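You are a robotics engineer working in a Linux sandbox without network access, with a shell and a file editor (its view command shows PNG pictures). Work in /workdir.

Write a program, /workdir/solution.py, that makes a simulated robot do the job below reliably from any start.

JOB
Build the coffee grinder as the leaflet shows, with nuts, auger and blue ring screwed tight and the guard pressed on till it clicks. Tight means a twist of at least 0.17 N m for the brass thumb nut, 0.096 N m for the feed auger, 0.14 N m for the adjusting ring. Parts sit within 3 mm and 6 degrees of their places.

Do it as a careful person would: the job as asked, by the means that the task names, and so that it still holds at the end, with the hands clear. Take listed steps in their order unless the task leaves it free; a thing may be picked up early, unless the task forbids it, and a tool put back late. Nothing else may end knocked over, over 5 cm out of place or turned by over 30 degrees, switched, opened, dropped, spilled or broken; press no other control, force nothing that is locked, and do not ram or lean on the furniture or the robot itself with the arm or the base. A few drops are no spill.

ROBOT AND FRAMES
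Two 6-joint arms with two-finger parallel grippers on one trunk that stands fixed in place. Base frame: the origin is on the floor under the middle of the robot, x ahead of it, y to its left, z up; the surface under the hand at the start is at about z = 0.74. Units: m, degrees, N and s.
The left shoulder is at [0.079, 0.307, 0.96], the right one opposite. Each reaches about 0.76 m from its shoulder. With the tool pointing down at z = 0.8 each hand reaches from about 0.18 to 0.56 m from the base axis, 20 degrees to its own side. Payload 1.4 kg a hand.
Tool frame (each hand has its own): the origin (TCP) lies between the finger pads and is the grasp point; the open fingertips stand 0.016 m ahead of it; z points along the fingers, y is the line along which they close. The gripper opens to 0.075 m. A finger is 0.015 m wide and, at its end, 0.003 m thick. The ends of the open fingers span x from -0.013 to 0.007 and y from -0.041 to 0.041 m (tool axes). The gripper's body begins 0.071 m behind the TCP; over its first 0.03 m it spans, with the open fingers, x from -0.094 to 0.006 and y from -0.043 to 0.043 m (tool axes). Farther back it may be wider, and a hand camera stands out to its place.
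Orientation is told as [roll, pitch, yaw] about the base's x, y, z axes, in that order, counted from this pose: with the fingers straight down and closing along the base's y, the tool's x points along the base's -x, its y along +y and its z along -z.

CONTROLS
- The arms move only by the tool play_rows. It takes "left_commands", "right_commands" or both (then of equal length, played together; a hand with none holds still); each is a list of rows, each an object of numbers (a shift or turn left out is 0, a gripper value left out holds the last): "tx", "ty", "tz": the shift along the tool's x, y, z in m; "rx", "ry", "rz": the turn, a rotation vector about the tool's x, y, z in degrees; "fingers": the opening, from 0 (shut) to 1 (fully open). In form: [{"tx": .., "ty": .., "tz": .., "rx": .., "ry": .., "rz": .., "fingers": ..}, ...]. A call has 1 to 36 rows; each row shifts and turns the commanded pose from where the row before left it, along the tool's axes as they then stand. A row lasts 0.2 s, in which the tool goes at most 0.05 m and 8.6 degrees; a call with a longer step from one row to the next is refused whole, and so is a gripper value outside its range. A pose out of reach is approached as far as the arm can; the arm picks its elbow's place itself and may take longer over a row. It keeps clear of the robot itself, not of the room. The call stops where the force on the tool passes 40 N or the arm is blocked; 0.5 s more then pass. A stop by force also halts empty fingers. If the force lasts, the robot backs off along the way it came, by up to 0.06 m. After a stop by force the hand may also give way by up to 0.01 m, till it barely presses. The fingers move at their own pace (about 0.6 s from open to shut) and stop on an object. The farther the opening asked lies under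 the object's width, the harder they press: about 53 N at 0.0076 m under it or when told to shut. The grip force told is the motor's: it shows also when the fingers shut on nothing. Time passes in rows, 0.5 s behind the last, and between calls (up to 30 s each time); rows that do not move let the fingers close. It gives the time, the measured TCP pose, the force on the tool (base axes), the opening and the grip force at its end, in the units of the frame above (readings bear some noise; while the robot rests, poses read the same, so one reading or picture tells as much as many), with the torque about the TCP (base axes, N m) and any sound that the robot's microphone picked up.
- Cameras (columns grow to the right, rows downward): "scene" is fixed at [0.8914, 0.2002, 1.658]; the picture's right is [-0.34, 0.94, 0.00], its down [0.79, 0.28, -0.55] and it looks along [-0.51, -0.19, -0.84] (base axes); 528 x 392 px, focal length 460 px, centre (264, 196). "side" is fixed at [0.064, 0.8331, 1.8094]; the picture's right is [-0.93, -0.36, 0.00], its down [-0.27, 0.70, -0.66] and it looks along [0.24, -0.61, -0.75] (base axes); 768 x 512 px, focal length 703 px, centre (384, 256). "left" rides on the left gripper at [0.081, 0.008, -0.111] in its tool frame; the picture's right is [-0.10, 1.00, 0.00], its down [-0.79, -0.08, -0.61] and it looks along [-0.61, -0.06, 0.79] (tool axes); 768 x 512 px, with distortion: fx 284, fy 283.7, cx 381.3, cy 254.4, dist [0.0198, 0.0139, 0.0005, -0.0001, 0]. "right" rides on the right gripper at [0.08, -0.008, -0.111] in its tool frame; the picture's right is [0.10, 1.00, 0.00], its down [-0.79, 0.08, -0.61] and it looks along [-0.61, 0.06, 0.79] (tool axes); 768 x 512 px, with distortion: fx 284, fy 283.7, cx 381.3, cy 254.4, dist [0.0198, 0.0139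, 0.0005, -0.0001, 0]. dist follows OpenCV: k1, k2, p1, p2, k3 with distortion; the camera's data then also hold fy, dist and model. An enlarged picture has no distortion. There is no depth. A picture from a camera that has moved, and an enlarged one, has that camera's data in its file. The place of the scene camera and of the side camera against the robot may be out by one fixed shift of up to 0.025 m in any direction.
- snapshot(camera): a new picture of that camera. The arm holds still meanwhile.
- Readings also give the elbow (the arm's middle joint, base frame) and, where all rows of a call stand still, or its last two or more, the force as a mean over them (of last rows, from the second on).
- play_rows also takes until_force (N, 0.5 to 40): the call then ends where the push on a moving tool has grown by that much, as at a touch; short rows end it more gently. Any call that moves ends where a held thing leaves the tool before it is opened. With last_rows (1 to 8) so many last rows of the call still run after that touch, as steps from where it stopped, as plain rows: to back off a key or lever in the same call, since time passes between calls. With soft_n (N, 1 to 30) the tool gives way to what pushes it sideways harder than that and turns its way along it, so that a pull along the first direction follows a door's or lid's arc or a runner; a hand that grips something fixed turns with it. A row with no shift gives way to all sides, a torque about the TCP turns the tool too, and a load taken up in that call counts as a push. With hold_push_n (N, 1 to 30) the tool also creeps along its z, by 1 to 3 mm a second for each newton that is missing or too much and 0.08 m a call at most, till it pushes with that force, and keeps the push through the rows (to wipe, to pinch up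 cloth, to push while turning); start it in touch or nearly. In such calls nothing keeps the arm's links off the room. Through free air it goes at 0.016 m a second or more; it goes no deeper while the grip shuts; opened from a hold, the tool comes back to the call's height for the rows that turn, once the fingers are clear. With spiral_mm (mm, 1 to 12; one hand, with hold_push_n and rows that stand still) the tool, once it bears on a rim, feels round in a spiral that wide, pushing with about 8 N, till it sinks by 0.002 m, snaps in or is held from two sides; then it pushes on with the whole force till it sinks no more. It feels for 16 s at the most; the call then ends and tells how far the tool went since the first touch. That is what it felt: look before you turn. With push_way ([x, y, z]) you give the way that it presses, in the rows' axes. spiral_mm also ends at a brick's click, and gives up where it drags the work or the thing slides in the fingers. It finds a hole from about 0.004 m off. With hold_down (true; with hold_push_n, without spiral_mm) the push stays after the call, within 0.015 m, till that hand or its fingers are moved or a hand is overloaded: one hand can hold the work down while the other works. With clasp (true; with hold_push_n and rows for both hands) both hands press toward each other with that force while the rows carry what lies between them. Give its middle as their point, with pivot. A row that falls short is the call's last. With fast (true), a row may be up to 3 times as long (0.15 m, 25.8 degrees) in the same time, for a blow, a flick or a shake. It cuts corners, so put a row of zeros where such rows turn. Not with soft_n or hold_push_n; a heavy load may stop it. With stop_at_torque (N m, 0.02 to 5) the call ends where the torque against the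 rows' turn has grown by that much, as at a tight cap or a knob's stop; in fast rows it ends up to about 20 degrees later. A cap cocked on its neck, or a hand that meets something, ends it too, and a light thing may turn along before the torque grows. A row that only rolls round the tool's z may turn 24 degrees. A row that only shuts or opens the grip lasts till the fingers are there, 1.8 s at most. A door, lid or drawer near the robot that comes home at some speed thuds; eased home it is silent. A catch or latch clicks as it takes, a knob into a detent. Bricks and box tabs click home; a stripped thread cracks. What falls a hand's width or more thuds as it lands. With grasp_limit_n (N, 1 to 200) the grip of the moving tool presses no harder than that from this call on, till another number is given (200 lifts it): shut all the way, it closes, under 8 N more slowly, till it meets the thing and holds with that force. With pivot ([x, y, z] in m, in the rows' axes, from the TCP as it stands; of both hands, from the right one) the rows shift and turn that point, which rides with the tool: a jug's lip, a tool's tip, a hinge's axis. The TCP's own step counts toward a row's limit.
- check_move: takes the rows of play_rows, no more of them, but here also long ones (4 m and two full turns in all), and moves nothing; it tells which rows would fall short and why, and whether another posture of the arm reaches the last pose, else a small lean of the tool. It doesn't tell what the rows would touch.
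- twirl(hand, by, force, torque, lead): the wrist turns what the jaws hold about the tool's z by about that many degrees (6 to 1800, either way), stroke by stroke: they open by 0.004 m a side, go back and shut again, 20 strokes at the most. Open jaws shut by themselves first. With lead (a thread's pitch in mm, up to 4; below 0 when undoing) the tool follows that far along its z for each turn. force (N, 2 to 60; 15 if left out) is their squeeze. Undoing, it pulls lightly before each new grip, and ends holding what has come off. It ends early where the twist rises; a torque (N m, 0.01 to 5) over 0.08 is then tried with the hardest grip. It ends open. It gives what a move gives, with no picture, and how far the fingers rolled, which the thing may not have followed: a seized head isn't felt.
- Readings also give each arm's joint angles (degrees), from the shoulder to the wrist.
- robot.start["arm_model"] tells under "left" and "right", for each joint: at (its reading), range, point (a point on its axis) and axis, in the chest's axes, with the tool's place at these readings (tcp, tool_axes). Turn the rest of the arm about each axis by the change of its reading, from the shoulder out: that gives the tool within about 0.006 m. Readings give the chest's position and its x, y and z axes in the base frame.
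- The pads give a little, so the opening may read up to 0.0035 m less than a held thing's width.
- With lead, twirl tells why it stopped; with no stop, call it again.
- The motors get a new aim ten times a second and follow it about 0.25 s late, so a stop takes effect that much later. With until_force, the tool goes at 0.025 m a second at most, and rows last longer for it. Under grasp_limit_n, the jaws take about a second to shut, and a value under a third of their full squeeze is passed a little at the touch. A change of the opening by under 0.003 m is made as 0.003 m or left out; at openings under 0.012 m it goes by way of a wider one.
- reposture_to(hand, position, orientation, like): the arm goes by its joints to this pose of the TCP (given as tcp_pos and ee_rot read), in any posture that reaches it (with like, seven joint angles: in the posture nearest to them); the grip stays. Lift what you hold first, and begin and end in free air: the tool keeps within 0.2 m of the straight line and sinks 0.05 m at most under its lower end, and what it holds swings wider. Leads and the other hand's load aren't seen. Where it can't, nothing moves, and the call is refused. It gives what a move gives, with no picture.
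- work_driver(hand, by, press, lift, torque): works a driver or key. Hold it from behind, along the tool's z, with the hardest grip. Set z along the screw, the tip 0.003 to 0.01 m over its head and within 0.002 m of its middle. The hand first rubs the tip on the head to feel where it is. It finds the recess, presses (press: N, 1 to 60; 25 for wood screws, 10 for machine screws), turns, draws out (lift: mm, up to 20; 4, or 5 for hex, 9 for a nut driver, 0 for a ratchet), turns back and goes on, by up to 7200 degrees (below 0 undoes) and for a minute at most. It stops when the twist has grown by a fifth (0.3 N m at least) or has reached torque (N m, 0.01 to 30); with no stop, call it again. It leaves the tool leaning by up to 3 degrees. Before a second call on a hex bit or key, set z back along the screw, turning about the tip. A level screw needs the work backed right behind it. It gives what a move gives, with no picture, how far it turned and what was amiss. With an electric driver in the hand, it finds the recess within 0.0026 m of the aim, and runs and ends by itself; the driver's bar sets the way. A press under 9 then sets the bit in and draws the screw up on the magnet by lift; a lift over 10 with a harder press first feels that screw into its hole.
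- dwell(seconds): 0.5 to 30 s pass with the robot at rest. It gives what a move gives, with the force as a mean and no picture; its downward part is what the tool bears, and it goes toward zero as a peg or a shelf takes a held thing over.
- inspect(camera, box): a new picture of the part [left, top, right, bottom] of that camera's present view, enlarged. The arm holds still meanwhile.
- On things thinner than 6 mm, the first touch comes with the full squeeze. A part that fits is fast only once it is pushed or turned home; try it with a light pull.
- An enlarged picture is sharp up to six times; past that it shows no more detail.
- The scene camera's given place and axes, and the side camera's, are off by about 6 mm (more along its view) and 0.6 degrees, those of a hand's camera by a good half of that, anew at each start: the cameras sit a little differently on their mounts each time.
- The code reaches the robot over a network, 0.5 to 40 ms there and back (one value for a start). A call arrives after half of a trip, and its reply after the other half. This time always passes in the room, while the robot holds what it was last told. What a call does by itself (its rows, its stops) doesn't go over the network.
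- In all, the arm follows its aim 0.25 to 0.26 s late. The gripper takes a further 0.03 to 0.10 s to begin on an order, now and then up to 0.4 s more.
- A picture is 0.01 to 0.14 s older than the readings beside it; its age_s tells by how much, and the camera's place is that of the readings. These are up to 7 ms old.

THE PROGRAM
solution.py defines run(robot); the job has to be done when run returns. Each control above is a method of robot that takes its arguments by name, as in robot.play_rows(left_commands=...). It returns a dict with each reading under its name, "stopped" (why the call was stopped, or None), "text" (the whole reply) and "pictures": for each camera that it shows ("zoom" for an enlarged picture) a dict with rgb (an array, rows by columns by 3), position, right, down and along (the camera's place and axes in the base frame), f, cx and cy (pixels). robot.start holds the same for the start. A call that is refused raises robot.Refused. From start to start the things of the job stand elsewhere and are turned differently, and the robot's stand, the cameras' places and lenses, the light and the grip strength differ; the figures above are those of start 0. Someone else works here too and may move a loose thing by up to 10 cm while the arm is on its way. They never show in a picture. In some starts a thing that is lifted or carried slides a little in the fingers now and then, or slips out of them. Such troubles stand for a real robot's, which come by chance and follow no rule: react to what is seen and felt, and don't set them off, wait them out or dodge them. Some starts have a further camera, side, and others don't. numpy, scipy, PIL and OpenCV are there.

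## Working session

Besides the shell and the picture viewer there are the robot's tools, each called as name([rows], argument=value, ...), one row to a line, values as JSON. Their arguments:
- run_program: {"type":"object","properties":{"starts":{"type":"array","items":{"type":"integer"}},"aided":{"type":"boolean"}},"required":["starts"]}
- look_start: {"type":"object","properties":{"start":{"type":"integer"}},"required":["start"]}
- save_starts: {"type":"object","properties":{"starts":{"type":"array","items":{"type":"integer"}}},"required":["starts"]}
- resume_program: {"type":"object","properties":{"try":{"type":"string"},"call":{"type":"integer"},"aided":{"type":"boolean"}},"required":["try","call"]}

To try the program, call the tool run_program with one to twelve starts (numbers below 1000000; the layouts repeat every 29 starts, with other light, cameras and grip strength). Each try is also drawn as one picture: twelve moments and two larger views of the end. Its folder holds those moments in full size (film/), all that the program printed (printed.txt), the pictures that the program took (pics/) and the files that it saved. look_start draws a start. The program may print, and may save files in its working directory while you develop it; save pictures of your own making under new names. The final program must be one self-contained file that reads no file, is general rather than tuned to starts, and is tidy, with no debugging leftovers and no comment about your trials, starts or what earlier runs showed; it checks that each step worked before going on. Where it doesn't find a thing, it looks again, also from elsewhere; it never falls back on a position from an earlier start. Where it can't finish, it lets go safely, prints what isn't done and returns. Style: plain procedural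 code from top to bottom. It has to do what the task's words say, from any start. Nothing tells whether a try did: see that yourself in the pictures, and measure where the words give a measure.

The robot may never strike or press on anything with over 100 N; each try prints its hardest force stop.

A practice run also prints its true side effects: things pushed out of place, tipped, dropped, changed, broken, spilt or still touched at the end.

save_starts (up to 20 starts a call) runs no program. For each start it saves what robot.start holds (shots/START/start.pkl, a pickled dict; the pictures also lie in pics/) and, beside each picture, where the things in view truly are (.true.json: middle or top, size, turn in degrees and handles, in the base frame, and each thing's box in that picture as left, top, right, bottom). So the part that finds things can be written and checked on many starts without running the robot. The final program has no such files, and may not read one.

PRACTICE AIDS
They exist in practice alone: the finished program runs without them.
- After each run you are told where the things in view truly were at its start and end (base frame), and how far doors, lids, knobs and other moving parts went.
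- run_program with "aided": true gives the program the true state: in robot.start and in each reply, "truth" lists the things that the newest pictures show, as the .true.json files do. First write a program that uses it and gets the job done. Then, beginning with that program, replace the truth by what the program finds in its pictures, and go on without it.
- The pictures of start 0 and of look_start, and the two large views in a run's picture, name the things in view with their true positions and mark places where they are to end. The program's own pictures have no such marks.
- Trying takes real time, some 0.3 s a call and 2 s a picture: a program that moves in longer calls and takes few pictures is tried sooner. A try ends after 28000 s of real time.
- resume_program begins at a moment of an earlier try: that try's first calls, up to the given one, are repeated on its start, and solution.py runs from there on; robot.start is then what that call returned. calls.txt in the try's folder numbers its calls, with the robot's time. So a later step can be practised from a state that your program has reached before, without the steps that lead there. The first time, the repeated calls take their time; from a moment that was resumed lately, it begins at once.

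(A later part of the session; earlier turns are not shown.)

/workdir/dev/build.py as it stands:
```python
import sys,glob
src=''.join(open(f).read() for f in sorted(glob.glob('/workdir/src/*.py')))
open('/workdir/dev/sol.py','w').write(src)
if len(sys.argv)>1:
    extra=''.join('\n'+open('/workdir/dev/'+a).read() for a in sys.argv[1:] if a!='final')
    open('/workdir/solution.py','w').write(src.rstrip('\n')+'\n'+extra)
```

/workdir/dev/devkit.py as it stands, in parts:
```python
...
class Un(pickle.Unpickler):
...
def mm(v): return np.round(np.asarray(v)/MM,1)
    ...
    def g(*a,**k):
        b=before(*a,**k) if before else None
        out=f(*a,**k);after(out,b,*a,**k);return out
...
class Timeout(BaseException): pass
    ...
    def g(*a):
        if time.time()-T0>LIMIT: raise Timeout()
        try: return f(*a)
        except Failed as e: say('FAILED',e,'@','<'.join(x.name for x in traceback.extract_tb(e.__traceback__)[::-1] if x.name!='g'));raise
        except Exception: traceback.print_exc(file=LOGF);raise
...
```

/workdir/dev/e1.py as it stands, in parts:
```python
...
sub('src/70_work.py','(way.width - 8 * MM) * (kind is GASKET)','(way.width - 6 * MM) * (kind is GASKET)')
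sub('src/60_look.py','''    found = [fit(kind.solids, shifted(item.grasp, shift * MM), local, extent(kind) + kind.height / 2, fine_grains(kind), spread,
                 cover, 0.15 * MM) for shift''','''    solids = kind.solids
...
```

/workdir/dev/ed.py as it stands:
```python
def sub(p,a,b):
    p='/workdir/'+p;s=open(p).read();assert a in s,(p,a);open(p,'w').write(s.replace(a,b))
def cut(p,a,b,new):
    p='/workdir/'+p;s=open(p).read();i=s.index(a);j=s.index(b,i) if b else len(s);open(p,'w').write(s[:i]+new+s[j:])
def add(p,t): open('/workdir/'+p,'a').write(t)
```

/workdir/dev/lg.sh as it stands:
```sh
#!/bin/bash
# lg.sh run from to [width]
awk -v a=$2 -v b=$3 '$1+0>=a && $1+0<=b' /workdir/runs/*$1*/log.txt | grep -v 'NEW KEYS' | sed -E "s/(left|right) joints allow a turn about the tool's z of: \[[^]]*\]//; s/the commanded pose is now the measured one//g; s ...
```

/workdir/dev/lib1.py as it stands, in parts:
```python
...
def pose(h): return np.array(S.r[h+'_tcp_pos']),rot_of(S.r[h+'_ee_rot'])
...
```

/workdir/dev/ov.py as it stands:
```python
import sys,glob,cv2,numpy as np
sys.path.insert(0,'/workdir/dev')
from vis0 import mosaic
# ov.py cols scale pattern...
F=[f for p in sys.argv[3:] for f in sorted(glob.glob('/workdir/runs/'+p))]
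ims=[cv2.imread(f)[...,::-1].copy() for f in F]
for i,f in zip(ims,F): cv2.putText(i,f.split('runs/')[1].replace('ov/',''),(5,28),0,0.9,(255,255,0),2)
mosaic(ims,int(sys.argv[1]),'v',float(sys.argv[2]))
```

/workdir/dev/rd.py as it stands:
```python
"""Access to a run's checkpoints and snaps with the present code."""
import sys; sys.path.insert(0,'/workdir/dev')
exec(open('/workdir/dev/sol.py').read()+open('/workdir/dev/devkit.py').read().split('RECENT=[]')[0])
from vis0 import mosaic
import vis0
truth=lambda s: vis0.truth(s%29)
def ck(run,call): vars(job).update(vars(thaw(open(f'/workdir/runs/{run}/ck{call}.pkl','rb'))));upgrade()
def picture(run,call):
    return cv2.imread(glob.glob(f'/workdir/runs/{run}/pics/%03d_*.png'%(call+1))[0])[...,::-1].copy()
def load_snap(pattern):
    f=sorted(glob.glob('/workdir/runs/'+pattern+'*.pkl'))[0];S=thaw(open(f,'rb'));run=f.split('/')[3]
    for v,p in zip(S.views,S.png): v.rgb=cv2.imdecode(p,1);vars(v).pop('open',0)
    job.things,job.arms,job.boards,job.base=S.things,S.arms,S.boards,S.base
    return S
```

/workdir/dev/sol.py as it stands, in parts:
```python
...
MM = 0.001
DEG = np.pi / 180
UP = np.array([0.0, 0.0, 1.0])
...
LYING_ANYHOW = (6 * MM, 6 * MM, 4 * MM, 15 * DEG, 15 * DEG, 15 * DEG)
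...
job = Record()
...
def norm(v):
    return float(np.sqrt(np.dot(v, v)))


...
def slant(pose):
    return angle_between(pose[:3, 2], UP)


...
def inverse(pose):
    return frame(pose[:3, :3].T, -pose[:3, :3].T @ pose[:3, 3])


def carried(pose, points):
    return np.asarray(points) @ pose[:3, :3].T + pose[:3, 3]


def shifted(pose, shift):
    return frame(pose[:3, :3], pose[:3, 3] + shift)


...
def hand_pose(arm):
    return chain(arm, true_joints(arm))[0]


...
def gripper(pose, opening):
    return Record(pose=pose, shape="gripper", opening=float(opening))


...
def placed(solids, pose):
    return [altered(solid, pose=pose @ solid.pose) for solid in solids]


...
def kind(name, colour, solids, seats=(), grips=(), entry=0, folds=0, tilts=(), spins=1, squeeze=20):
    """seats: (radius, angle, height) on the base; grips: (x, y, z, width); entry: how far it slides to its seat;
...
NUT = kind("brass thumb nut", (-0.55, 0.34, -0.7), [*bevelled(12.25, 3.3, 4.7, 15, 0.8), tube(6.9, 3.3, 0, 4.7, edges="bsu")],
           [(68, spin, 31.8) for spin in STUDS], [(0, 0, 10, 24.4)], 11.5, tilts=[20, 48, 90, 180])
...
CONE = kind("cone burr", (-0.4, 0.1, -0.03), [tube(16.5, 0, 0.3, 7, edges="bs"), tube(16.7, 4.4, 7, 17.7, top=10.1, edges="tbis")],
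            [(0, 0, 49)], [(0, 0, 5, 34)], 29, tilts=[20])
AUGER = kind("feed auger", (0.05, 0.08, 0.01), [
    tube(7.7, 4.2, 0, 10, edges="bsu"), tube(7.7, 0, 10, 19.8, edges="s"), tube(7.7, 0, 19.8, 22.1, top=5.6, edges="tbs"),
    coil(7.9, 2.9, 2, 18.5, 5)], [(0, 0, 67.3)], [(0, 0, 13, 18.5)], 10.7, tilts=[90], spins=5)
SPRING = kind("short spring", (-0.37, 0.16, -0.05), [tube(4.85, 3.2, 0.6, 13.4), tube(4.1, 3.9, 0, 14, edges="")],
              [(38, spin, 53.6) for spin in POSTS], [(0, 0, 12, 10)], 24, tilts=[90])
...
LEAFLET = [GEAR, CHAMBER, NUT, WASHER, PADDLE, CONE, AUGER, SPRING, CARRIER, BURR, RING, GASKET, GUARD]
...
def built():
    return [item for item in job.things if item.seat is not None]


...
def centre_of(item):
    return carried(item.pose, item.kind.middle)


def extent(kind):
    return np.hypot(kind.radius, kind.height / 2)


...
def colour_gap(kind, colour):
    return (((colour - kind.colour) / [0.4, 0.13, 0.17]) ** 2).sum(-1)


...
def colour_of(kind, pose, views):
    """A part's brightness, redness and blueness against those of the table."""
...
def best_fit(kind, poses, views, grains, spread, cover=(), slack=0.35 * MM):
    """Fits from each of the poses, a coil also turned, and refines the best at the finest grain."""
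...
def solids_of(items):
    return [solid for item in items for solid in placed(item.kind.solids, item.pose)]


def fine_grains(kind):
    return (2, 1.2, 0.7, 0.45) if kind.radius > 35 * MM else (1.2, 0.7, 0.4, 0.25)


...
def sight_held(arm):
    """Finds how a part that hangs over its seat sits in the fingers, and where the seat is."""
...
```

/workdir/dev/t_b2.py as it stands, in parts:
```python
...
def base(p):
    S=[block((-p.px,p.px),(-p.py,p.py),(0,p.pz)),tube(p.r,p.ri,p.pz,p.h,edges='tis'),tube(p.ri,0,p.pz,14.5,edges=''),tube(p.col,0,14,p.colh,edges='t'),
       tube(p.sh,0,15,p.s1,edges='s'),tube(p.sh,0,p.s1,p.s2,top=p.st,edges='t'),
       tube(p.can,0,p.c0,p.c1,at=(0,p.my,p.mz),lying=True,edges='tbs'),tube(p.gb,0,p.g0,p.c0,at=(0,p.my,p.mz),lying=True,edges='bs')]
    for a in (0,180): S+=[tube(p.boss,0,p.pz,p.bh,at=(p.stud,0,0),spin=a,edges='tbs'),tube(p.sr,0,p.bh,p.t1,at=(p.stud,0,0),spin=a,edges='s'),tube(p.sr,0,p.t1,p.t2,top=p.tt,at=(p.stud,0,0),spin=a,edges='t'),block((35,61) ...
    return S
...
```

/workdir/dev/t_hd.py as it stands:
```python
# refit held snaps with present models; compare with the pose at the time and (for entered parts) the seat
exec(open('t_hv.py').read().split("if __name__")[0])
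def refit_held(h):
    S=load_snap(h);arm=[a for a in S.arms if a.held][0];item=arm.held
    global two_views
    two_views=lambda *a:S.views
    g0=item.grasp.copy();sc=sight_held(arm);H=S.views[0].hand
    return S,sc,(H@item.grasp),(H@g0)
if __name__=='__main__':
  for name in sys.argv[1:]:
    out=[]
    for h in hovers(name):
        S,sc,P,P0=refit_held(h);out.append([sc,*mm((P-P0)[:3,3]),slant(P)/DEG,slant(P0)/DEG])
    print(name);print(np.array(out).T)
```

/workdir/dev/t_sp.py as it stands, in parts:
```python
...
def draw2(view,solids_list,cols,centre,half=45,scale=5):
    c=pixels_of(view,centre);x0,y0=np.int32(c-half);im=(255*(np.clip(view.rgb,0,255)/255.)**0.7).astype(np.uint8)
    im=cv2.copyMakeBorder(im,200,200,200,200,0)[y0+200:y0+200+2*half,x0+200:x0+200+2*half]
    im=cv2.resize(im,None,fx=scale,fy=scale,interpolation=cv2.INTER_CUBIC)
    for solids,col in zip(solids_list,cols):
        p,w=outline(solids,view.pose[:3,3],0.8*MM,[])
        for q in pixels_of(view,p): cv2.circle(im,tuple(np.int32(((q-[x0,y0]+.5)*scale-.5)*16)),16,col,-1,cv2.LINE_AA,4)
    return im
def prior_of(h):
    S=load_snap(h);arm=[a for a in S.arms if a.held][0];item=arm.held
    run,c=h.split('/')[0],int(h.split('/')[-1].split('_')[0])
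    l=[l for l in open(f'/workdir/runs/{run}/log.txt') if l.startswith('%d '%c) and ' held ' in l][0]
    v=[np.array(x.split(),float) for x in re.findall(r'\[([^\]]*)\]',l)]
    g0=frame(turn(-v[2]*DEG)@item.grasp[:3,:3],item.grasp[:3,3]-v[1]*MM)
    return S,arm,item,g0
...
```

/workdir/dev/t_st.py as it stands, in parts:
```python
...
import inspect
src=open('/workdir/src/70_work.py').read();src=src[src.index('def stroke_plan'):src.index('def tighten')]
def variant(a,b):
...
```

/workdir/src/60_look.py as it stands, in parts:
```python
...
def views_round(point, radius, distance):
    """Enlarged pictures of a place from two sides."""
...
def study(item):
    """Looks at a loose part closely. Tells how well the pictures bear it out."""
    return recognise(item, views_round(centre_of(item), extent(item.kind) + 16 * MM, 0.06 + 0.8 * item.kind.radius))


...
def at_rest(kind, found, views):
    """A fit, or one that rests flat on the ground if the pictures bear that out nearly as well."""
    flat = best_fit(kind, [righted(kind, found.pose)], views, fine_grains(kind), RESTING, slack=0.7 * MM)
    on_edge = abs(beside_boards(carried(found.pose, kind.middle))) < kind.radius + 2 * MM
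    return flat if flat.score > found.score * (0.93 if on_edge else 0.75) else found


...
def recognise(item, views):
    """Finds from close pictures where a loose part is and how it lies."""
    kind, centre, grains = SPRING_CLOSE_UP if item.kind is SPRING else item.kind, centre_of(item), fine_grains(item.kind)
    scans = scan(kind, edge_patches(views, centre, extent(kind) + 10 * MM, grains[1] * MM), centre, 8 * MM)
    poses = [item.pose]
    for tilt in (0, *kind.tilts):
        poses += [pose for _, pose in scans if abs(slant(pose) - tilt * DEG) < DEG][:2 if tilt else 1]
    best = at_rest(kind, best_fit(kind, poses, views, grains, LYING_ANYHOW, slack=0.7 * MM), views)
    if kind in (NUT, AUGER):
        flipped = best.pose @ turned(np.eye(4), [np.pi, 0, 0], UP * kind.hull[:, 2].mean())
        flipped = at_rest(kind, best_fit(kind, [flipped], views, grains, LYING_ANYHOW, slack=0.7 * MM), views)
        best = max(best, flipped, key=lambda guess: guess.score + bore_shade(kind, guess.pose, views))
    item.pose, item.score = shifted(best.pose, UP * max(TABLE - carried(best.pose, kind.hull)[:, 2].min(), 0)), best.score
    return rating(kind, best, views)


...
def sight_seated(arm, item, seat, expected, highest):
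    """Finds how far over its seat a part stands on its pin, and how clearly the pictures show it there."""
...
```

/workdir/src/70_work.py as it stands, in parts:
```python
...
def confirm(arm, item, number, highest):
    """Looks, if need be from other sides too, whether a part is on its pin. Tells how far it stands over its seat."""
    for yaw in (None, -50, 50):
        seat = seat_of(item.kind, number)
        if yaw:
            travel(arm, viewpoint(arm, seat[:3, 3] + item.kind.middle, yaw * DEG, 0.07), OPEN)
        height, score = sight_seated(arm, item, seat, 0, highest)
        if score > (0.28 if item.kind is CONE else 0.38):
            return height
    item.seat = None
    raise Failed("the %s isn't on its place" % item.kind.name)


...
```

View /workdir/pics/v.png

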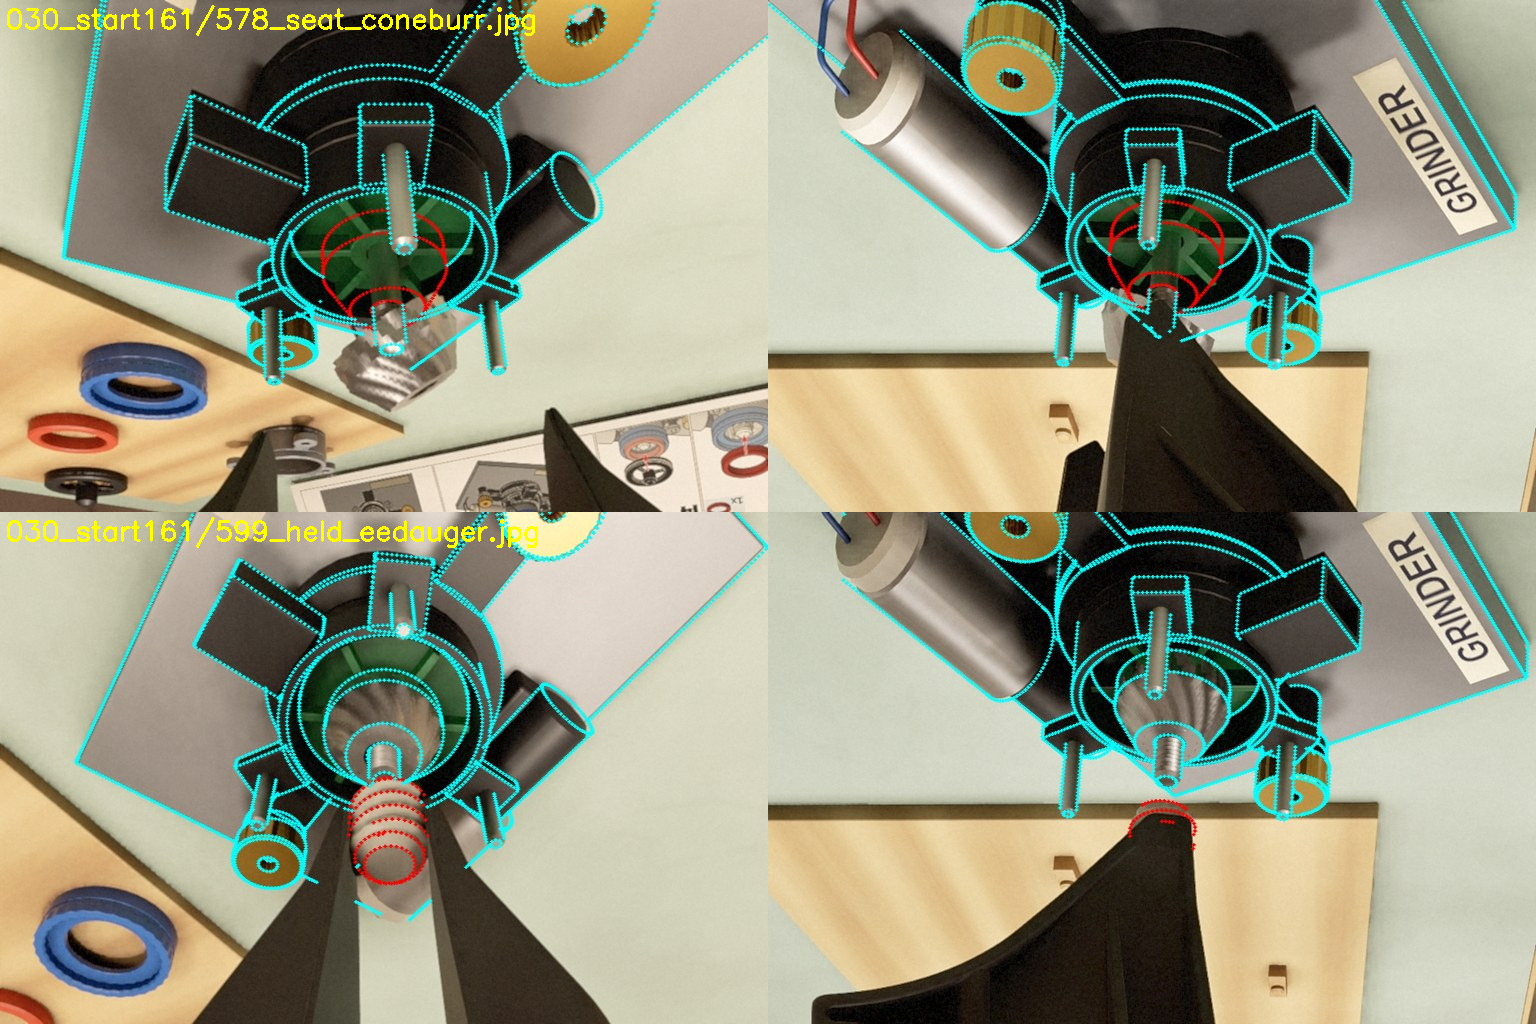

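```bash
cd /workdir/dev; cat > t_conf.py <<'E'
from rd import *
import collections
R=collections.defaultdict(list)
def measure(S,kind,place,skip):
    views=S.views;cover=[gripper(hand_pose(a),a.opening) for a in job.arms[:0]]+[gripper(views[0].hand,views[0].opening)]+solids_of(e for e in built() if e is not skip)
    spread=(0.25*MM,0.25*MM,1.5*MM,1.5*DEG,1.5*DEG,2*DEG)
    b=max((best_fit(kind,[shifted(place,UP*h) for h in hs],views,fine_grains(kind)[1:],spread,cover,0.15*MM) for hs in ([0],np.arange(0,10,2.5)*MM)),key=lambda g:g.score)
    return b.score,colour_of(kind,b.pose,views)
for d in sorted(glob.glob('/workdir/runs/030_*')):
    run=d.split('/')[-1];F=sorted(glob.glob(d+'/ov/*_seat_*.pkl'),key=lambda f:int(f.split('/')[-1].split('_')[0]))
    last=None;seen=set()
    for f in F:
        S=load_snap(f[14:-4]);k=S.item.kind;key=(k.name,len([i for i in built() if i.kind is k]))
        if key not in seen:
            seen.add(key);place=inverse(job.base.pose)@S.item.pose
            sc,col=measure(S,k,S.item.pose,S.item);R[k.name,1].append((sc,*col,colour_gap(k,col)))
            if last:
                S0=load_snap(last[14:-4]);sc,col=measure(S0,k,job.base.pose@place,None);R[k.name,0].append((sc,*col,colour_gap(k,col)))
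        last=f
pickle.dump(dict(R),open('/tmp/conf.pkl','wb'))
for k in LEAFLET:
    for p in (1,0):
        a=np.array(R[k.name,p])
        if len(a): print(k.name,p,'score',np.sort(a[:,0])[[0,1,len(a)//2,-2,-1]],'colour',np.median(a[:,1:4],0),a[:,1:4].std(0),'gap',np.sort(a[:,4])[[0,1,len(a)//2,-2,-1]].round(1))
E
time python3 t_conf.py
```

```text
drive gear 1 score [0.5102 0.5601 0.6185 0.6539 0.6676] colour [-0.1966  0.125  -0.0321] [0.0769 0.0076 0.0141] gap [0.6 0.9 1.6 2.1 2.3]
grinding chamber 1 score [0.5131 0.5378 0.6093 0.6248 0.6424] colour [-2.0934  0.1337  0.0561] [0.1623 0.0073 0.0163] gap [0.2 1.8 2.5 3.6 4.8]
grinding chamber 0 score [0.1887 0.1941 0.2068 0.2145 0.2197] colour [-0.4447  0.1172  0.0017] [0.1594 0.0076 0.0141] gap [2.7 3.7 6.7 8.7 9.5]
brass thumb nut 1 score [0.5601 0.5892 0.6462 0.6877 0.6899] colour [-1.0292  0.4288 -0.8721] [0.1287 0.0202 0.0334] gap [0.8 0.9 2.9 4.5 5. ]
brass thumb nut 0 score [0.     0.     0.1235 0.222  0.2789] colour [-0.0951  0.0735  0.    ] [0.5937 0.0604 0.0766] gap [10.8 13.5 25.2 30.3 33.9]
felt washer 1 score [0.4907 0.5877 0.6668 0.7005 0.7296] colour [-0.761   0.2309 -0.2137] [0.1736 0.0087 0.0166] gap [1.7 2.1 4.8 5.9 8.2]
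felt washer 0 score [0.3281 0.3319 0.455  0.5467 0.6411] colour [-1.3847  0.1192  0.0275] [0.3465 0.0198 0.0183] gap [ 5.8  7.1 13.6 23.8 26.4]
paddle wheel 1 score [0.5501 0.5694 0.6203 0.6346 0.6443] colour [-1.2538 -0.5998 -0.4497] [0.1353 0.0681 0.0485] gap [ 3.3  3.3  5.9  8.4 10. ]
paddle wheel 0 score [0.2567 0.2728 0.3289 0.3821 0.3834] colour [-1.7823  0.1598 -0.004 ] [0.2713 0.0233 0.0324] gap [40.9 42.9 48.5 55.8 58.3]
cone burr 1 score [0.2959 0.4009 0.4506 0.4806 0.5003] colour [-0.8096  0.1453 -0.0336] [0.2198 0.1339 0.0653] gap [ 0.6  0.6  1.2  2.  19.7]
cone burr 0 score [0.2248 0.2337 0.257  0.2667 0.2937] colour [-1.6199 -0.0333 -0.114 ] [0.1628 0.1909 0.1141] gap [ 6.2  6.8 11.1 29.4 35.9]
feed auger 1 score [0.4233 0.5341 0.5668 0.606  0.6161] colour [-0.266   0.1341 -0.0504] [0.1341 0.013  0.0197] gap [0.1 0.4 1.  1.2 3.3]
feed auger 0 score [0.1721 0.1845 0.2145 0.2669 0.3037] colour [-1.3749  0.1542 -0.0501] [0.3163 0.026  0.0327] gap [ 7.7  8.1 13.1 22.8 26. ]
short spring 1 score [0.5366 0.5691 0.6343 0.6896 0.7544] colour [-0.6306  0.1173 -0.0135] [0.1152 0.0127 0.0202] gap [0.  0.1 0.6 1.2 1.3]
short spring 0 score [0.1277 0.1414 0.1899 0.2952 0.3193] colour [-1.0023  0.1025 -0.0347] [0.4045 0.0352 0.0304] gap [ 0.2  0.5  3.  13.3 13.7]
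burr carrier 1 score [0.6273 0.6311 0.6688 0.6853 0.7038] colour [-1.1418  0.1134  0.0349] [0.1666 0.0094 0.0167] gap [0.2 0.2 0.5 0.9 1. ]
burr carrier 0 score [0.2019 0.2264 0.2484 0.2576 0.2658] colour [-1.16    0.0984 -0.0302] [0.1475 0.0101 0.012 ] gap [0.2 0.4 0.7 2.1 2.4]
ring burr 1 score [0.5767 0.5814 0.6176 0.6675 0.6924] colour [-0.9121  0.1407 -0.0131] [0.1383 0.0068 0.0185] gap [1.9 2.  2.5 3.4 3.6]
ring burr 0 score [0.3074 0.3111 0.3414 0.3594 0.3798] colour [-1.5535  0.1169  0.0285] [0.2216 0.0069 0.0148] gap [ 4.9  6.  10.1 11.8 12.8]
adjusting ring 1 score [0.5907 0.609  0.65   0.6592 0.6624] colour [-1.4094 -0.3886  0.6716] [0.1025 0.037  0.0242] gap [1.1 1.3 1.9 2.5 2.9]
adjusting ring 0 score [0.197  0.2055 0.2321 0.247  0.2677] colour [-0.8616  0.1182  0.0083] [0.1325 0.0141 0.014 ] gap [23.1 23.2 24.  25.9 25.9]
hopper gasket 1 score [0.5398 0.5679 0.6233 0.6658 0.6825] colour [-1.5853  1.2468 -0.2865] [0.1474 0.0368 0.036 ] gap [4.  4.  5.4 7.8 8.4]
hopper gasket 0 score [0.2793 0.2953 0.3541 0.3674 0.3684] colour [-1.5214 -0.1173  0.5059] [0.2107 0.0556 0.0769] gap [ 77.6  85.5  97.9 104.2 116.6]
finger guard 1 score [0.5834 0.6071 0.6266 0.6691 0.6892] colour [-1.7915  0.1758  0.0141] [0.1339 0.0115 0.0238] gap [0.4 0.4 0.9 2.1 2.4]
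finger guard 0 score [0.2589 0.2634 0.2746 0.2931 0.3271] colour [-1.5526  0.2495 -0.0056] [0.1204 0.0479 0.0334] gap [0.1 0.1 0.9 1.5 1.9]
real	2m26.481s
user	2m23.255s
sys	0m3.280s
```

```bash
cd /workdir/dev; python3 - <<'E'
from ed import *
sub('src/60_look.py','''    best = at_rest(kind, best_fit(kind, poses, views, grains, LYING_ANYHOW, slack=0.7 * MM), views)
    if kind in (NUT, AUGER):
''','''    best = best_fit(kind, poses, views, grains, LYING_ANYHOW, slack=0.7 * MM)
    if best.score < 0.46 and scans:
        wider = best_fit(kind, [pose for _, pose in scans[:16]], views, grains, LYING_ANYHOW, slack=0.7 * MM)
        best = wider if wider.score > best.score + 0.04 else best
    best = at_rest(kind, best, views)
    if kind in (NUT, AUGER):
''')
sub('src/60_look.py','''    """Looks at a loose part closely. Tells how well the pictures bear it out."""
    return recognise(item, views_round(centre_of(item), extent(item.kind) + 16 * MM, 0.06 + 0.8 * item.kind.radius))
''','''    """Looks at a loose part closely, in doubt a second time. Tells how well the pictures bear it out."""
    for _ in range(2):
        merit = recognise(item, views_round(centre_of(item), extent(item.kind) + 16 * MM, 0.06 + 0.8 * item.kind.radius))
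        if not 0.17 < merit < 0.38:
            break
    return merit
''')
sub('src/70_work.py','''        height, score = sight_seated(arm, item, seat, 0, highest)
        if score > (0.28 if item.kind is CONE else 0.38):
''','''        height, score = sight_seated(arm, item, seat, 0, item.kind.entry if yaw else highest)
        if score > (0.34 if item.kind in (CONE, AUGER) else 0.4):
''')
E
python3 build.py; cat > t_rc3.py <<'E'
from rd import *
import re
out=[];t0=time.time()
for d in sorted(glob.glob('/workdir/runs/0[23][890]_*')):
    run=d.split('/')[-1]
    if int(run[:3])<28 or not os.path.exists(d+'/log.txt'): continue
    L={int(m[1]):float(m[2]) for m in re.finditer(r'^(\d+) t\d+ r\d+ study .*? (-?\d\.\d\d) moved',open(d+'/log.txt').read(),re.M)}
    for f in sorted(glob.glob(d+'/ov/*_study_*.pkl')):
        c=int(f.split('/')[-1].split('_')[0])
        if L.get(c,1)>0.47 or L.get(c,1)<0.05: continue
        S=load_snap(f[14:-4]);it=S.item;p0=it.pose.copy();t=time.process_time();r=recognise(it,S.views)
        out.append((it.kind.name,L[c],round(r,2),run,c,int(slant(p0)/DEG),int(slant(it.pose)/DEG),round(norm(centre_of(it)-carried(p0,it.kind.middle))/MM),round(time.process_time()-t,1)))
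for o in sorted(out): print(*o)
E
python3 t_rc3.py
```

```text
brass thumb nut 0.1 0.16 029_start100 557 48 52 7 1.2
brass thumb nut 0.16 0.09 029_start100 645 37 179 5 1.2
brass thumb nut 0.17 0.17 028_start88 665 0 0 0 1.2
brass thumb nut 0.17 0.26 028_start88 856 48 44 8 1.2
brass thumb nut 0.18 0.18 029_start100 510 90 89 11 1.1
brass thumb nut 0.19 0.19 030_start167 497 0 0 0 1.2
brass thumb nut 0.21 0.15 028_start88 757 0 179 8 1.2
brass thumb nut 0.21 0.19 029_start100 691 46 46 0 1.2
brass thumb nut 0.21 0.21 030_start148 313 0 0 0 1.2
brass thumb nut 0.22 0.17 028_start88 764 0 179 4 1.2
brass thumb nut 0.22 0.68 028_start100 221 89 90 10 0.6
brass thumb nut 0.24 0.22 028_start88 810 179 0 6 1.2
brass thumb nut 0.28 0.27 028_start88 948 144 144 1 1.2
burr carrier 0.22 0.22 028_start108 1002 0 0 0 1.2
burr carrier 0.39 0.39 028_start90 930 0 0 0 1.2
cone burr 0.13 0.13 030_start169 529 26 0 6 0.6
cone burr 0.18 0.11 029_start142 529 24 34 2 0.6
cone burr 0.31 0.55 030_start161 546 5 26 2 0.6
cone burr 0.43 0.42 029_start142 575 0 0 0 0.3
cone burr 0.46 0.46 030_start146 576 17 17 0 0.3
cone burr 0.47 0.48 029_start131 539 17 17 0 0.3
feed auger 0.11 0.11 029_start144 108 89 90 9 4.6
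feed auger 0.14 0.16 029_start95 571 90 0 11 4.9
feed auger 0.15 0.12 029_start144 966 11 9 0 4.7
feed auger 0.16 0.18 029_start144 1012 179 0 1 4.5
feed auger 0.18 0.2 029_start144 699 90 0 5 4.6
feed auger 0.19 0.21 029_start144 606 179 0 2 4.6
feed auger 0.2 0.22 029_start144 919 179 0 2 4.8
feed auger 0.21 0.17 028_start90 569 0 0 2 4.8
feed auger 0.21 0.18 029_start144 762 179 0 3 4.6
feed auger 0.21 0.18 029_start144 873 0 179 0 4.7
feed auger 0.21 0.25 029_start144 1104 90 0 2 4.6
feed auger 0.22 0.16 029_start144 746 179 0 1 4.5
feed auger 0.22 0.28 029_start144 827 179 164 3 4.5
feed auger 0.26 0.19 029_start144 809 13 0 3 4.6
feed auger 0.34 0.27 029_start144 1058 76 89 9 4.5
feed auger 0.45 0.55 029_start144 1150 89 90 2 1.5
feed auger 0.46 0.54 030_start145 550 89 89 1 1.6
finger guard 0.05 -0.06 028_start99 1400 0 0 2 0.3
finger guard 0.15 0.16 028_start99 1308 0 4 1 0.4
finger guard 0.2 0.21 028_start99 1446 0 0 13 0.3
finger guard 0.24 0.25 028_start99 1216 0 0 14 0.3
finger guard 0.26 0.27 028_start99 1450 0 0 0 0.3
finger guard 0.28 0.27 028_start99 1496 0 0 3 0.3
finger guard 0.3 0.27 028_start109 1405 0 0 0 0.3
finger guard 0.31 0.31 028_start90 1097 0 0 0 0.3
grinding chamber 0.41 0.64 029_start127 156 1 5 1 0.6
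hopper gasket 0.12 -0.07 028_start108 1336 0 0 14 0.2
short spring 0.05 0.05 029_start139 1036 0 0 1 0.8
short spring 0.13 0.18 030_start152 708 90 90 10 0.8
short spring 0.17 0.18 030_start145 674 0 0 0 0.8
short spring 0.18 0.18 030_start147 741 90 90 0 0.8
short spring 0.24 0.28 029_start139 990 89 89 8 0.8
short spring 0.26 0.29 029_start139 1082 90 90 8 0.8
short spring 0.3 0.3 029_start139 973 89 90 0 0.8
short spring 0.31 0.35 028_start106 73 90 90 0 0.8
short spring 0.31 0.4 029_start100 62 90 89 4 0.8
short spring 0.33 0.27 029_start139 954 89 90 1 0.8
short spring 0.34 0.34 028_start106 834 90 90 0 0.2
short spring 0.35 0.34 028_start97 925 0 0 0 0.8
short spring 0.38 0.37 028_start91 839 90 90 0 0.8
short spring 0.39 0.39 029_start142 812 0 0 0 0.2
short spring 0.4 0.43 030_start167 1017 89 92 4 0.2
short spring 0.41 0.38 028_start90 872 89 89 1 0.3
short spring 0.41 0.4 030_start151 885 0 0 0 0.2
short spring 0.41 0.41 028_start101 720 0 0 0 0.3
short spring 0.42 0.42 030_start146 947 0 0 0 0.8
short spring 0.42 0.43 028_start91 819 89 90 1 0.2
short spring 0.43 0.43 030_start158 852 89 89 0 0.2
short spring 0.43 0.44 029_start100 50 89 89 1 0.8
short spring 0.44 0.44 028_start101 696 0 0 0 0.3
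short spring 0.44 0.44 030_start170 902 0 0 0 0.3
short spring 0.45 0.45 030_start147 856 3 8 2 0.2
short spring 0.45 0.47 028_start90 779 89 89 1 0.3
short spring 0.45 0.51 028_start90 751 94 92 3 0.3
short spring 0.46 0.4 028_start91 682 7 0 3 0.2
short spring 0.46 0.43 030_start158 759 0 0 1 0.2
short spring 0.46 0.46 030_start154 772 0 0 0 0.2
short spring 0.46 0.47 030_start167 1013 89 88 0 0.3
short spring 0.46 0.51 029_start139 697 0 0 1 0.2
short spring 0.47 0.6 030_start146 886 0 0 2 0.2
```

```bash
cd /workdir; dev/lg.sh 028_start109 1400 1470 150 | head -12; echo; dev/lg.sh 028_start90 1090 1160 150 | head -12; rm -f pics/v.png; python3 dev/ov.py 3 0.4 '028_start109/ov/1405_*.jpg' '028_start90/ov/1097_*.jpg' '028_start90/ov/930_*.jpg' '029_start139/ov/954_*.jpg' '029_start139/ov/973_*.jpg' '028_start106/ov/073_*.jpg' '029_start100/ov/062_*.jpg' '028_start106/ov/834_*.jpg' '028_start97/ov/925_*.jpg' '028_start91/ov/839_*.jpg' '028_start108/ov/1002_*.jpg' '030_start167/ov/1017_*.jpg'
```

```text
1405 study finger guard 0.30 moved [2.3 1.5 1.9] at [460 -51.8 753.8] tilt 0
1405 take finger guard l c2.2 [l20 r0 y1]->[l20 r0 y3] stop 0 w16 g[ 5. 0 24.] to [496 55 854]
1413 settle 2 moves from [ 0.9 -1.5 0.7] to 0.6 [-0.5 0.6 -0.2] [ 0.29 0.1 -0.88]
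1414 settle 0 moves from [ 0.1 0.2 -0.6] to 0.5 [ 0.1 0.2 -0.6] [ 0.1 -0.1 -0.14]
1415 shut F [0.2 0.4 4. ] T [-0.02 0.08 0.01] open 15.4 grip 20
1420 held 0.71 views [0.56 0.61] grasp change [ 3.9 -0.2 -0.7] [ 1.51 8.04 -1.78] base [-0.8 -0.2 -0.2] tilt 0.2 spin 0.0
1428 settle 8 moves from [ 6.1 -4.8 -2.6] to 2.9 [-0.3 0.6 -3.3] [ -1.11 -6.09 -18.4 ]
1429 sink 15.3 went [ -2. 1.2 -10.8] F [-1. 1.3 4.2] T [-0.03 -0.05 -0.01] open 14.7 grip 17
1432 held 0.62 views [0.61 0.59] grasp change [-0.4 0 1. ] [-0.46 0.01 0.49] base [ 0.7 -0.5 -0.5] tilt 0.1 spin -0.2
1432 entered True [-0.2 0.2 3.4] entry 6.0
1435 let go at z 92.6 F [1.6 0.5 2.2] T [ 0.07 0.05 -0.02] open 14.7 grip 17
1439 seated finger guard h 0.7 sc 0.60 [0.54 0.52] [ 0.2 -0.3 1.4] tilt 0.8 spin 0.0 

1090 seated hopper gasket h -0.0 sc 0.23 [0.36 0.48] [ 0 -0.1 0.8] tilt 0.3 spin -120.3 | TRUE [-0.3 3.6] z 82-98 tilt 5 yaw -53
1093 seated hopper gasket h -0.0 sc 0.24 [0.48 0.46] [0.2 0.4 0.8] tilt 1.0 spin -120.3 | TRUE [-0.3 3.6] z 82-98 tilt 5 yaw -53
1093 CHECKPOINT hopper gasket cpu 233
1097 study finger guard 0.31 moved [ 2.7 0.9 -0.1] at [ 611.3 -284.1 759.8] tilt 0
1097 take finger guard r c2.4 [l24 r0 y0]->[l25 r0 y0] stop 0 w16 g[ 7. 0 23.] to [413 21 855]
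1103 settle 1 moves from [-1.1 1.5 -1. ] to 0.7 [-1. -0.3 -0.4] [-0.3 0.06 -0.26]
1107 settle 3 moves from [-0.3 -0.6 -1.4] to 1.0 [-0.8 -0.2 -1.2] [-0.18 0.3 -0.24]
1108 shut F [ 0.9 0.7 -0.8] T [ 0.01 0.03 -0.01] open 14.6 grip 17
1112 held 0.71 views [0.42 0.47] grasp change [-1.4 0.2 2.1] [ 0.06 -0.25 -0.05] base [ 0.1 -1. -1.3] tilt 0.1 spin -0.6
1114 settle 1 moves from [-1.4 -1.7 -1.8] to 0.1 [ 0 0 -0.1] [-0.1 -0.05 -0.33]
1115 sink 12.1 went [-1.1 -1.3 -9.6] F [0.1 0 1.3] T [0 0.01 0.01] open 14.6 grip 16
1115 entered True [-0.1 -0.3 1.5] entry 6.0
```

View /workdir/pics/v.png

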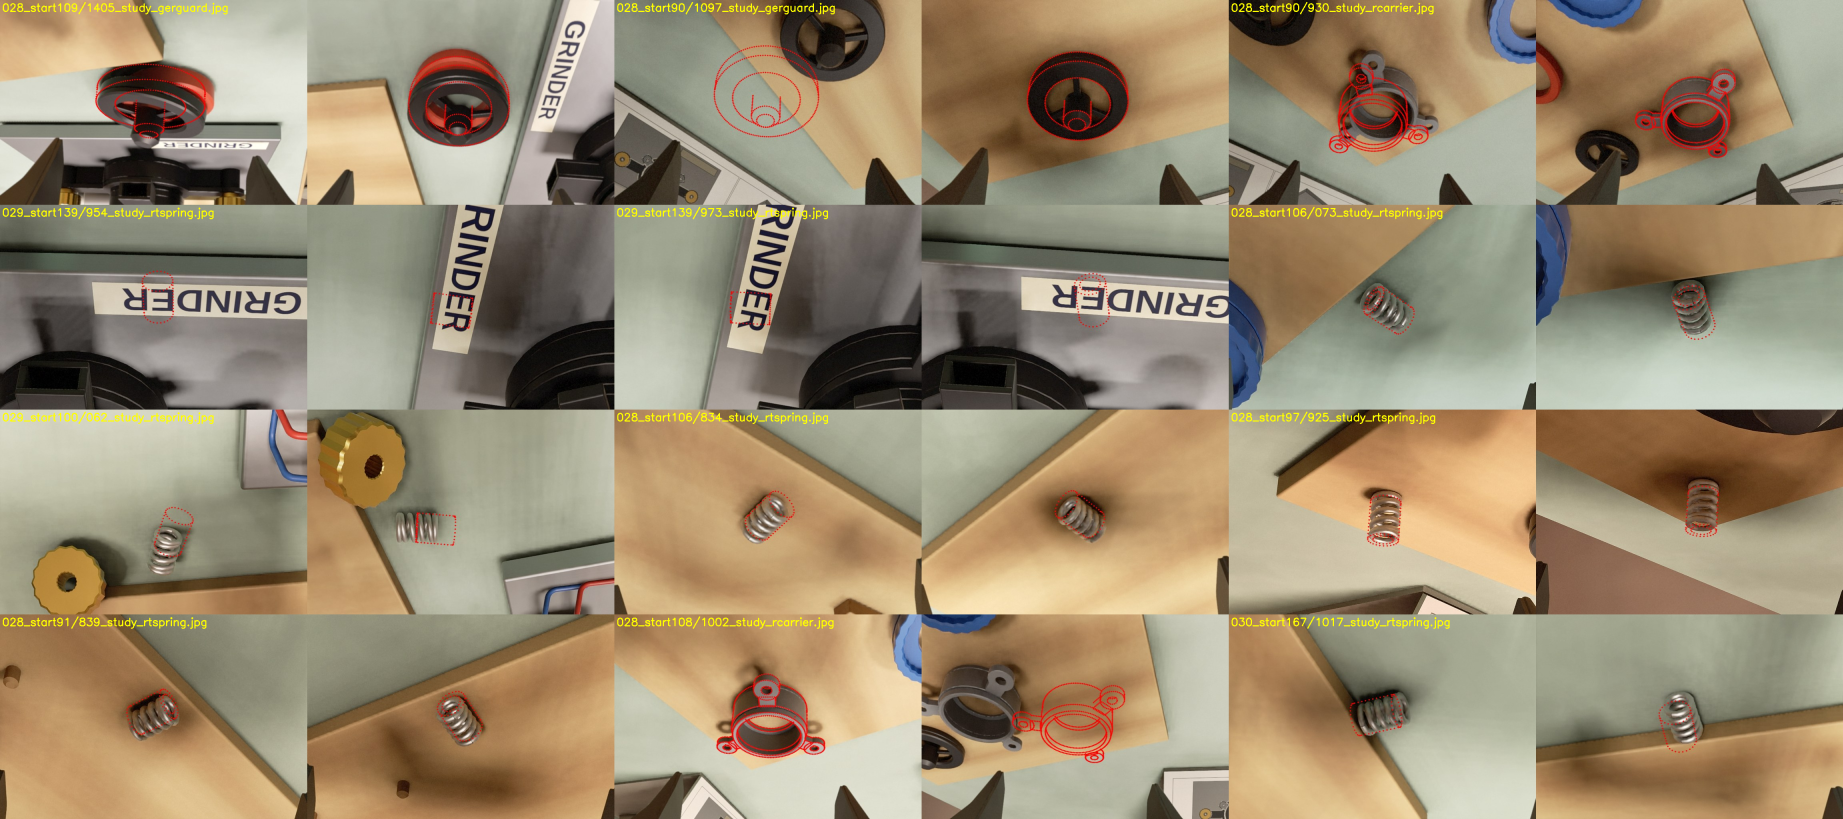

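```bash
cd /workdir/dev; cat t_hd3.py | head -40; cat t_sp.py | head -30
```

```text
exec(open('t_hd.py').read().split("if __name__=='__main__':\n  for")[0])
def with_prior(h):
    S=load_snap(h);arm=[a for a in S.arms if a.held][0];item=arm.held
    run,c=h.split('/')[0],int(h.split('/')[-1][:-5])
    l=[l for l in open(f'/workdir/runs/{run}/log.txt') if l.startswith('%d '%c) and ' held ' in l][0]
    v=[np.array(x.split(),float) for x in re.findall(r'\[([^\]]*)\]',l)]
    item.grasp=frame(turn(-v[2]*DEG)@item.grasp[:3,:3],item.grasp[:3,3]-v[1]*MM);g0=item.grasp.copy()
    global two_views
    two_views=lambda *a:S.views
    sc=sight_held(arm);return [sc,*mm(item.grasp[:3,3]-g0[:3,3]),slant(S.views[0].hand@item.grasp)/DEG]
if __name__=='__main__':
  for a,b in [(0,0),(0.25,0),(0.5,0),(0.25,0.02),(0.5,0.02),(0.75,0.02)]:
    SQ=lambda s:(s**-a,s+b)
    o=np.array([with_prior(h) for h in hovers('gasket')]);print(a,b,o.ravel())
  def ends2(R=4.05,w=1.8,h=14): return [tube(R+w/2-0.15,R-w/2,w/2+.3,h-w/2-.3,edges='s')]+[hoop(R,w,z) for z in (w/2,h-w/2)]
  for name,sol in [('tube',[tube(5,3.3,0,14)]),('tube2',[tube(4.85,3.2,0.6,13.4)]),('ends',ends2(4,2)),('ends1.8',ends2(4,1.8))]:
    SPRING.solids=sol;o=np.array([with_prior(h) for h in hovers('spring')]);print(name,'mean',o.mean(0),'std',o.std(0));print(o.T[[0,1,3]])
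exec(open('rd.py').read())
def draw2(view,solids_list,cols,centre,half=45,scale=5):
    c=pixels_of(view,centre);x0,y0=np.int32(c-half);im=(255*(np.clip(view.rgb,0,255)/255.)**0.7).astype(np.uint8)
    im=cv2.copyMakeBorder(im,200,200,200,200,0)[y0+200:y0+200+2*half,x0+200:x0+200+2*half]
    im=cv2.resize(im,None,fx=scale,fy=scale,interpolation=cv2.INTER_CUBIC)
    for solids,col in zip(solids_list,cols):
        p,w=outline(solids,view.pose[:3,3],0.8*MM,[])
        for q in pixels_of(view,p): cv2.circle(im,tuple(np.int32(((q-[x0,y0]+.5)*scale-.5)*16)),16,col,-1,cv2.LINE_AA,4)
    return im
def prior_of(h):
    S=load_snap(h);arm=[a for a in S.arms if a.held][0];item=arm.held
    run,c=h.split('/')[0],int(h.split('/')[-1].split('_')[0])
    l=[l for l in open(f'/workdir/runs/{run}/log.txt') if l.startswith('%d '%c) and ' held ' in l][0]
    v=[np.array(x.split(),float) for x in re.findall(r'\[([^\]]*)\]',l)]
    g0=frame(turn(-v[2]*DEG)@item.grasp[:3,:3],item.grasp[:3,3]-v[1]*MM)
    return S,arm,item,g0
def firsts(name,runs='02[89]_start*'):
    out=[]
    for r in sorted(glob.glob('/workdir/runs/'+runs)):
        first=False
        for l in open(r+'/log.txt'):
            if ' take ' in l: first=name in l
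            if ' held ' in l and first: out.append(r.split('/')[-1]+'/ov/%03d_held'%int(l.split()[0]));first=False
    return out
if __name__=='__main__':
    rows=[]
    for h in firsts('spring'):
        S,arm,item,g0=prior_of(h)
        d=mm(item.grasp[:3,3]-g0[:3,3])
        if abs(d[2])>3.5:
```

```bash
cd /workdir/dev; cat > t_sp4.py <<'E'
exec(open('t_sp.py').read().split("if __name__")[0])
rows=[]
for h in ['030_start146/ov/797_held','030_start146/ov/811_held','030_start146/ov/825_held','030_start147/ov/893_held','030_start151/ov/862_held','030_start152/ov/827_held','030_start161/ov/817_held','030_start170/ov/827_held']:
    S,arm,item,g0=prior_of(h);new=item.grasp.copy();hand=S.views[0].hand
    _fit=fit;L=[]
    def fit(*a,**k): o=_fit(*a,**k);L.append(o);return o
    two_views=lambda *a:S.views
    item.grasp=g0.copy();sight_held(arm);fit=_fit
    print(h,[('%.2f'%o.score,int(o.count),mm(o.pose[:3,3]-g0[:3,3])) for o in L])
    c=carried(hand@g0,SPRING.middle)
    rows.append(np.vstack([draw2(v,[placed(SPRING.solids,hand@p) for p in ps],[(0,255,0),(255,0,0)],c,40,3) for v in S.views for ps in ([],[g0,new])]))
cv2.imwrite('/workdir/pics/v.png',np.hstack(rows)[...,::-1])
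E
rm -f ../pics/v.png; python3 t_sp4.py
```

```text
030_start146/ov/797_held [('0.49', 59, array([-2.3,  0.1,  0.4])), ('0.38', 71, array([-2.9,  0. ,  2.6])), ('0.41', 78, array([-1. , -0.1,  4. ]))]
030_start146/ov/811_held [('0.41', 62, array([-0.2, -0. ,  0.6])), ('0.46', 70, array([-3.2,  0.2,  4. ])), ('0.45', 86, array([-1.3,  0.4,  5.5]))]
030_start146/ov/825_held [('0.38', 97, array([-0.1,  0.2,  0.1])), ('0.39', 144, array([-3.1,  0.5,  5.1])), ('0.40', 116, array([ 1.6, -0.3,  2.7]))]
030_start147/ov/893_held [('0.52', 39, array([ 0.1, -0. , -0.7])), ('0.51', 71, array([-3.9,  0.2,  4.7])), ('0.42', 55, array([1. , 0.1, 2.8]))]
030_start151/ov/862_held [('0.40', 58, array([-1.1,  0.3,  0.1])), ('0.67', 79, array([-3.1,  0.2,  5.2])), ('0.28', 87, array([0.2, 0. , 4.8]))]
030_start152/ov/827_held [('0.43', 50, array([ 0.7, -0.2,  0.1])), ('0.39', 66, array([-2.5, -0.1,  3.3])), ('0.60', 68, array([-0.6,  0. ,  3.8]))]
030_start161/ov/817_held [('0.44', 59, array([-0.2,  0.1,  0.3])), ('0.65', 75, array([-1.2,  0.2,  4. ])), ('0.67', 74, array([-1.1,  0.1,  4. ]))]
030_start170/ov/827_held [('0.31', 85, array([-1. ,  0.4,  0.4])), ('0.26', 109, array([-2.4, -0.1,  4.7])), ('0.24', 107, array([-0.4,  0.3,  4.7]))]
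```

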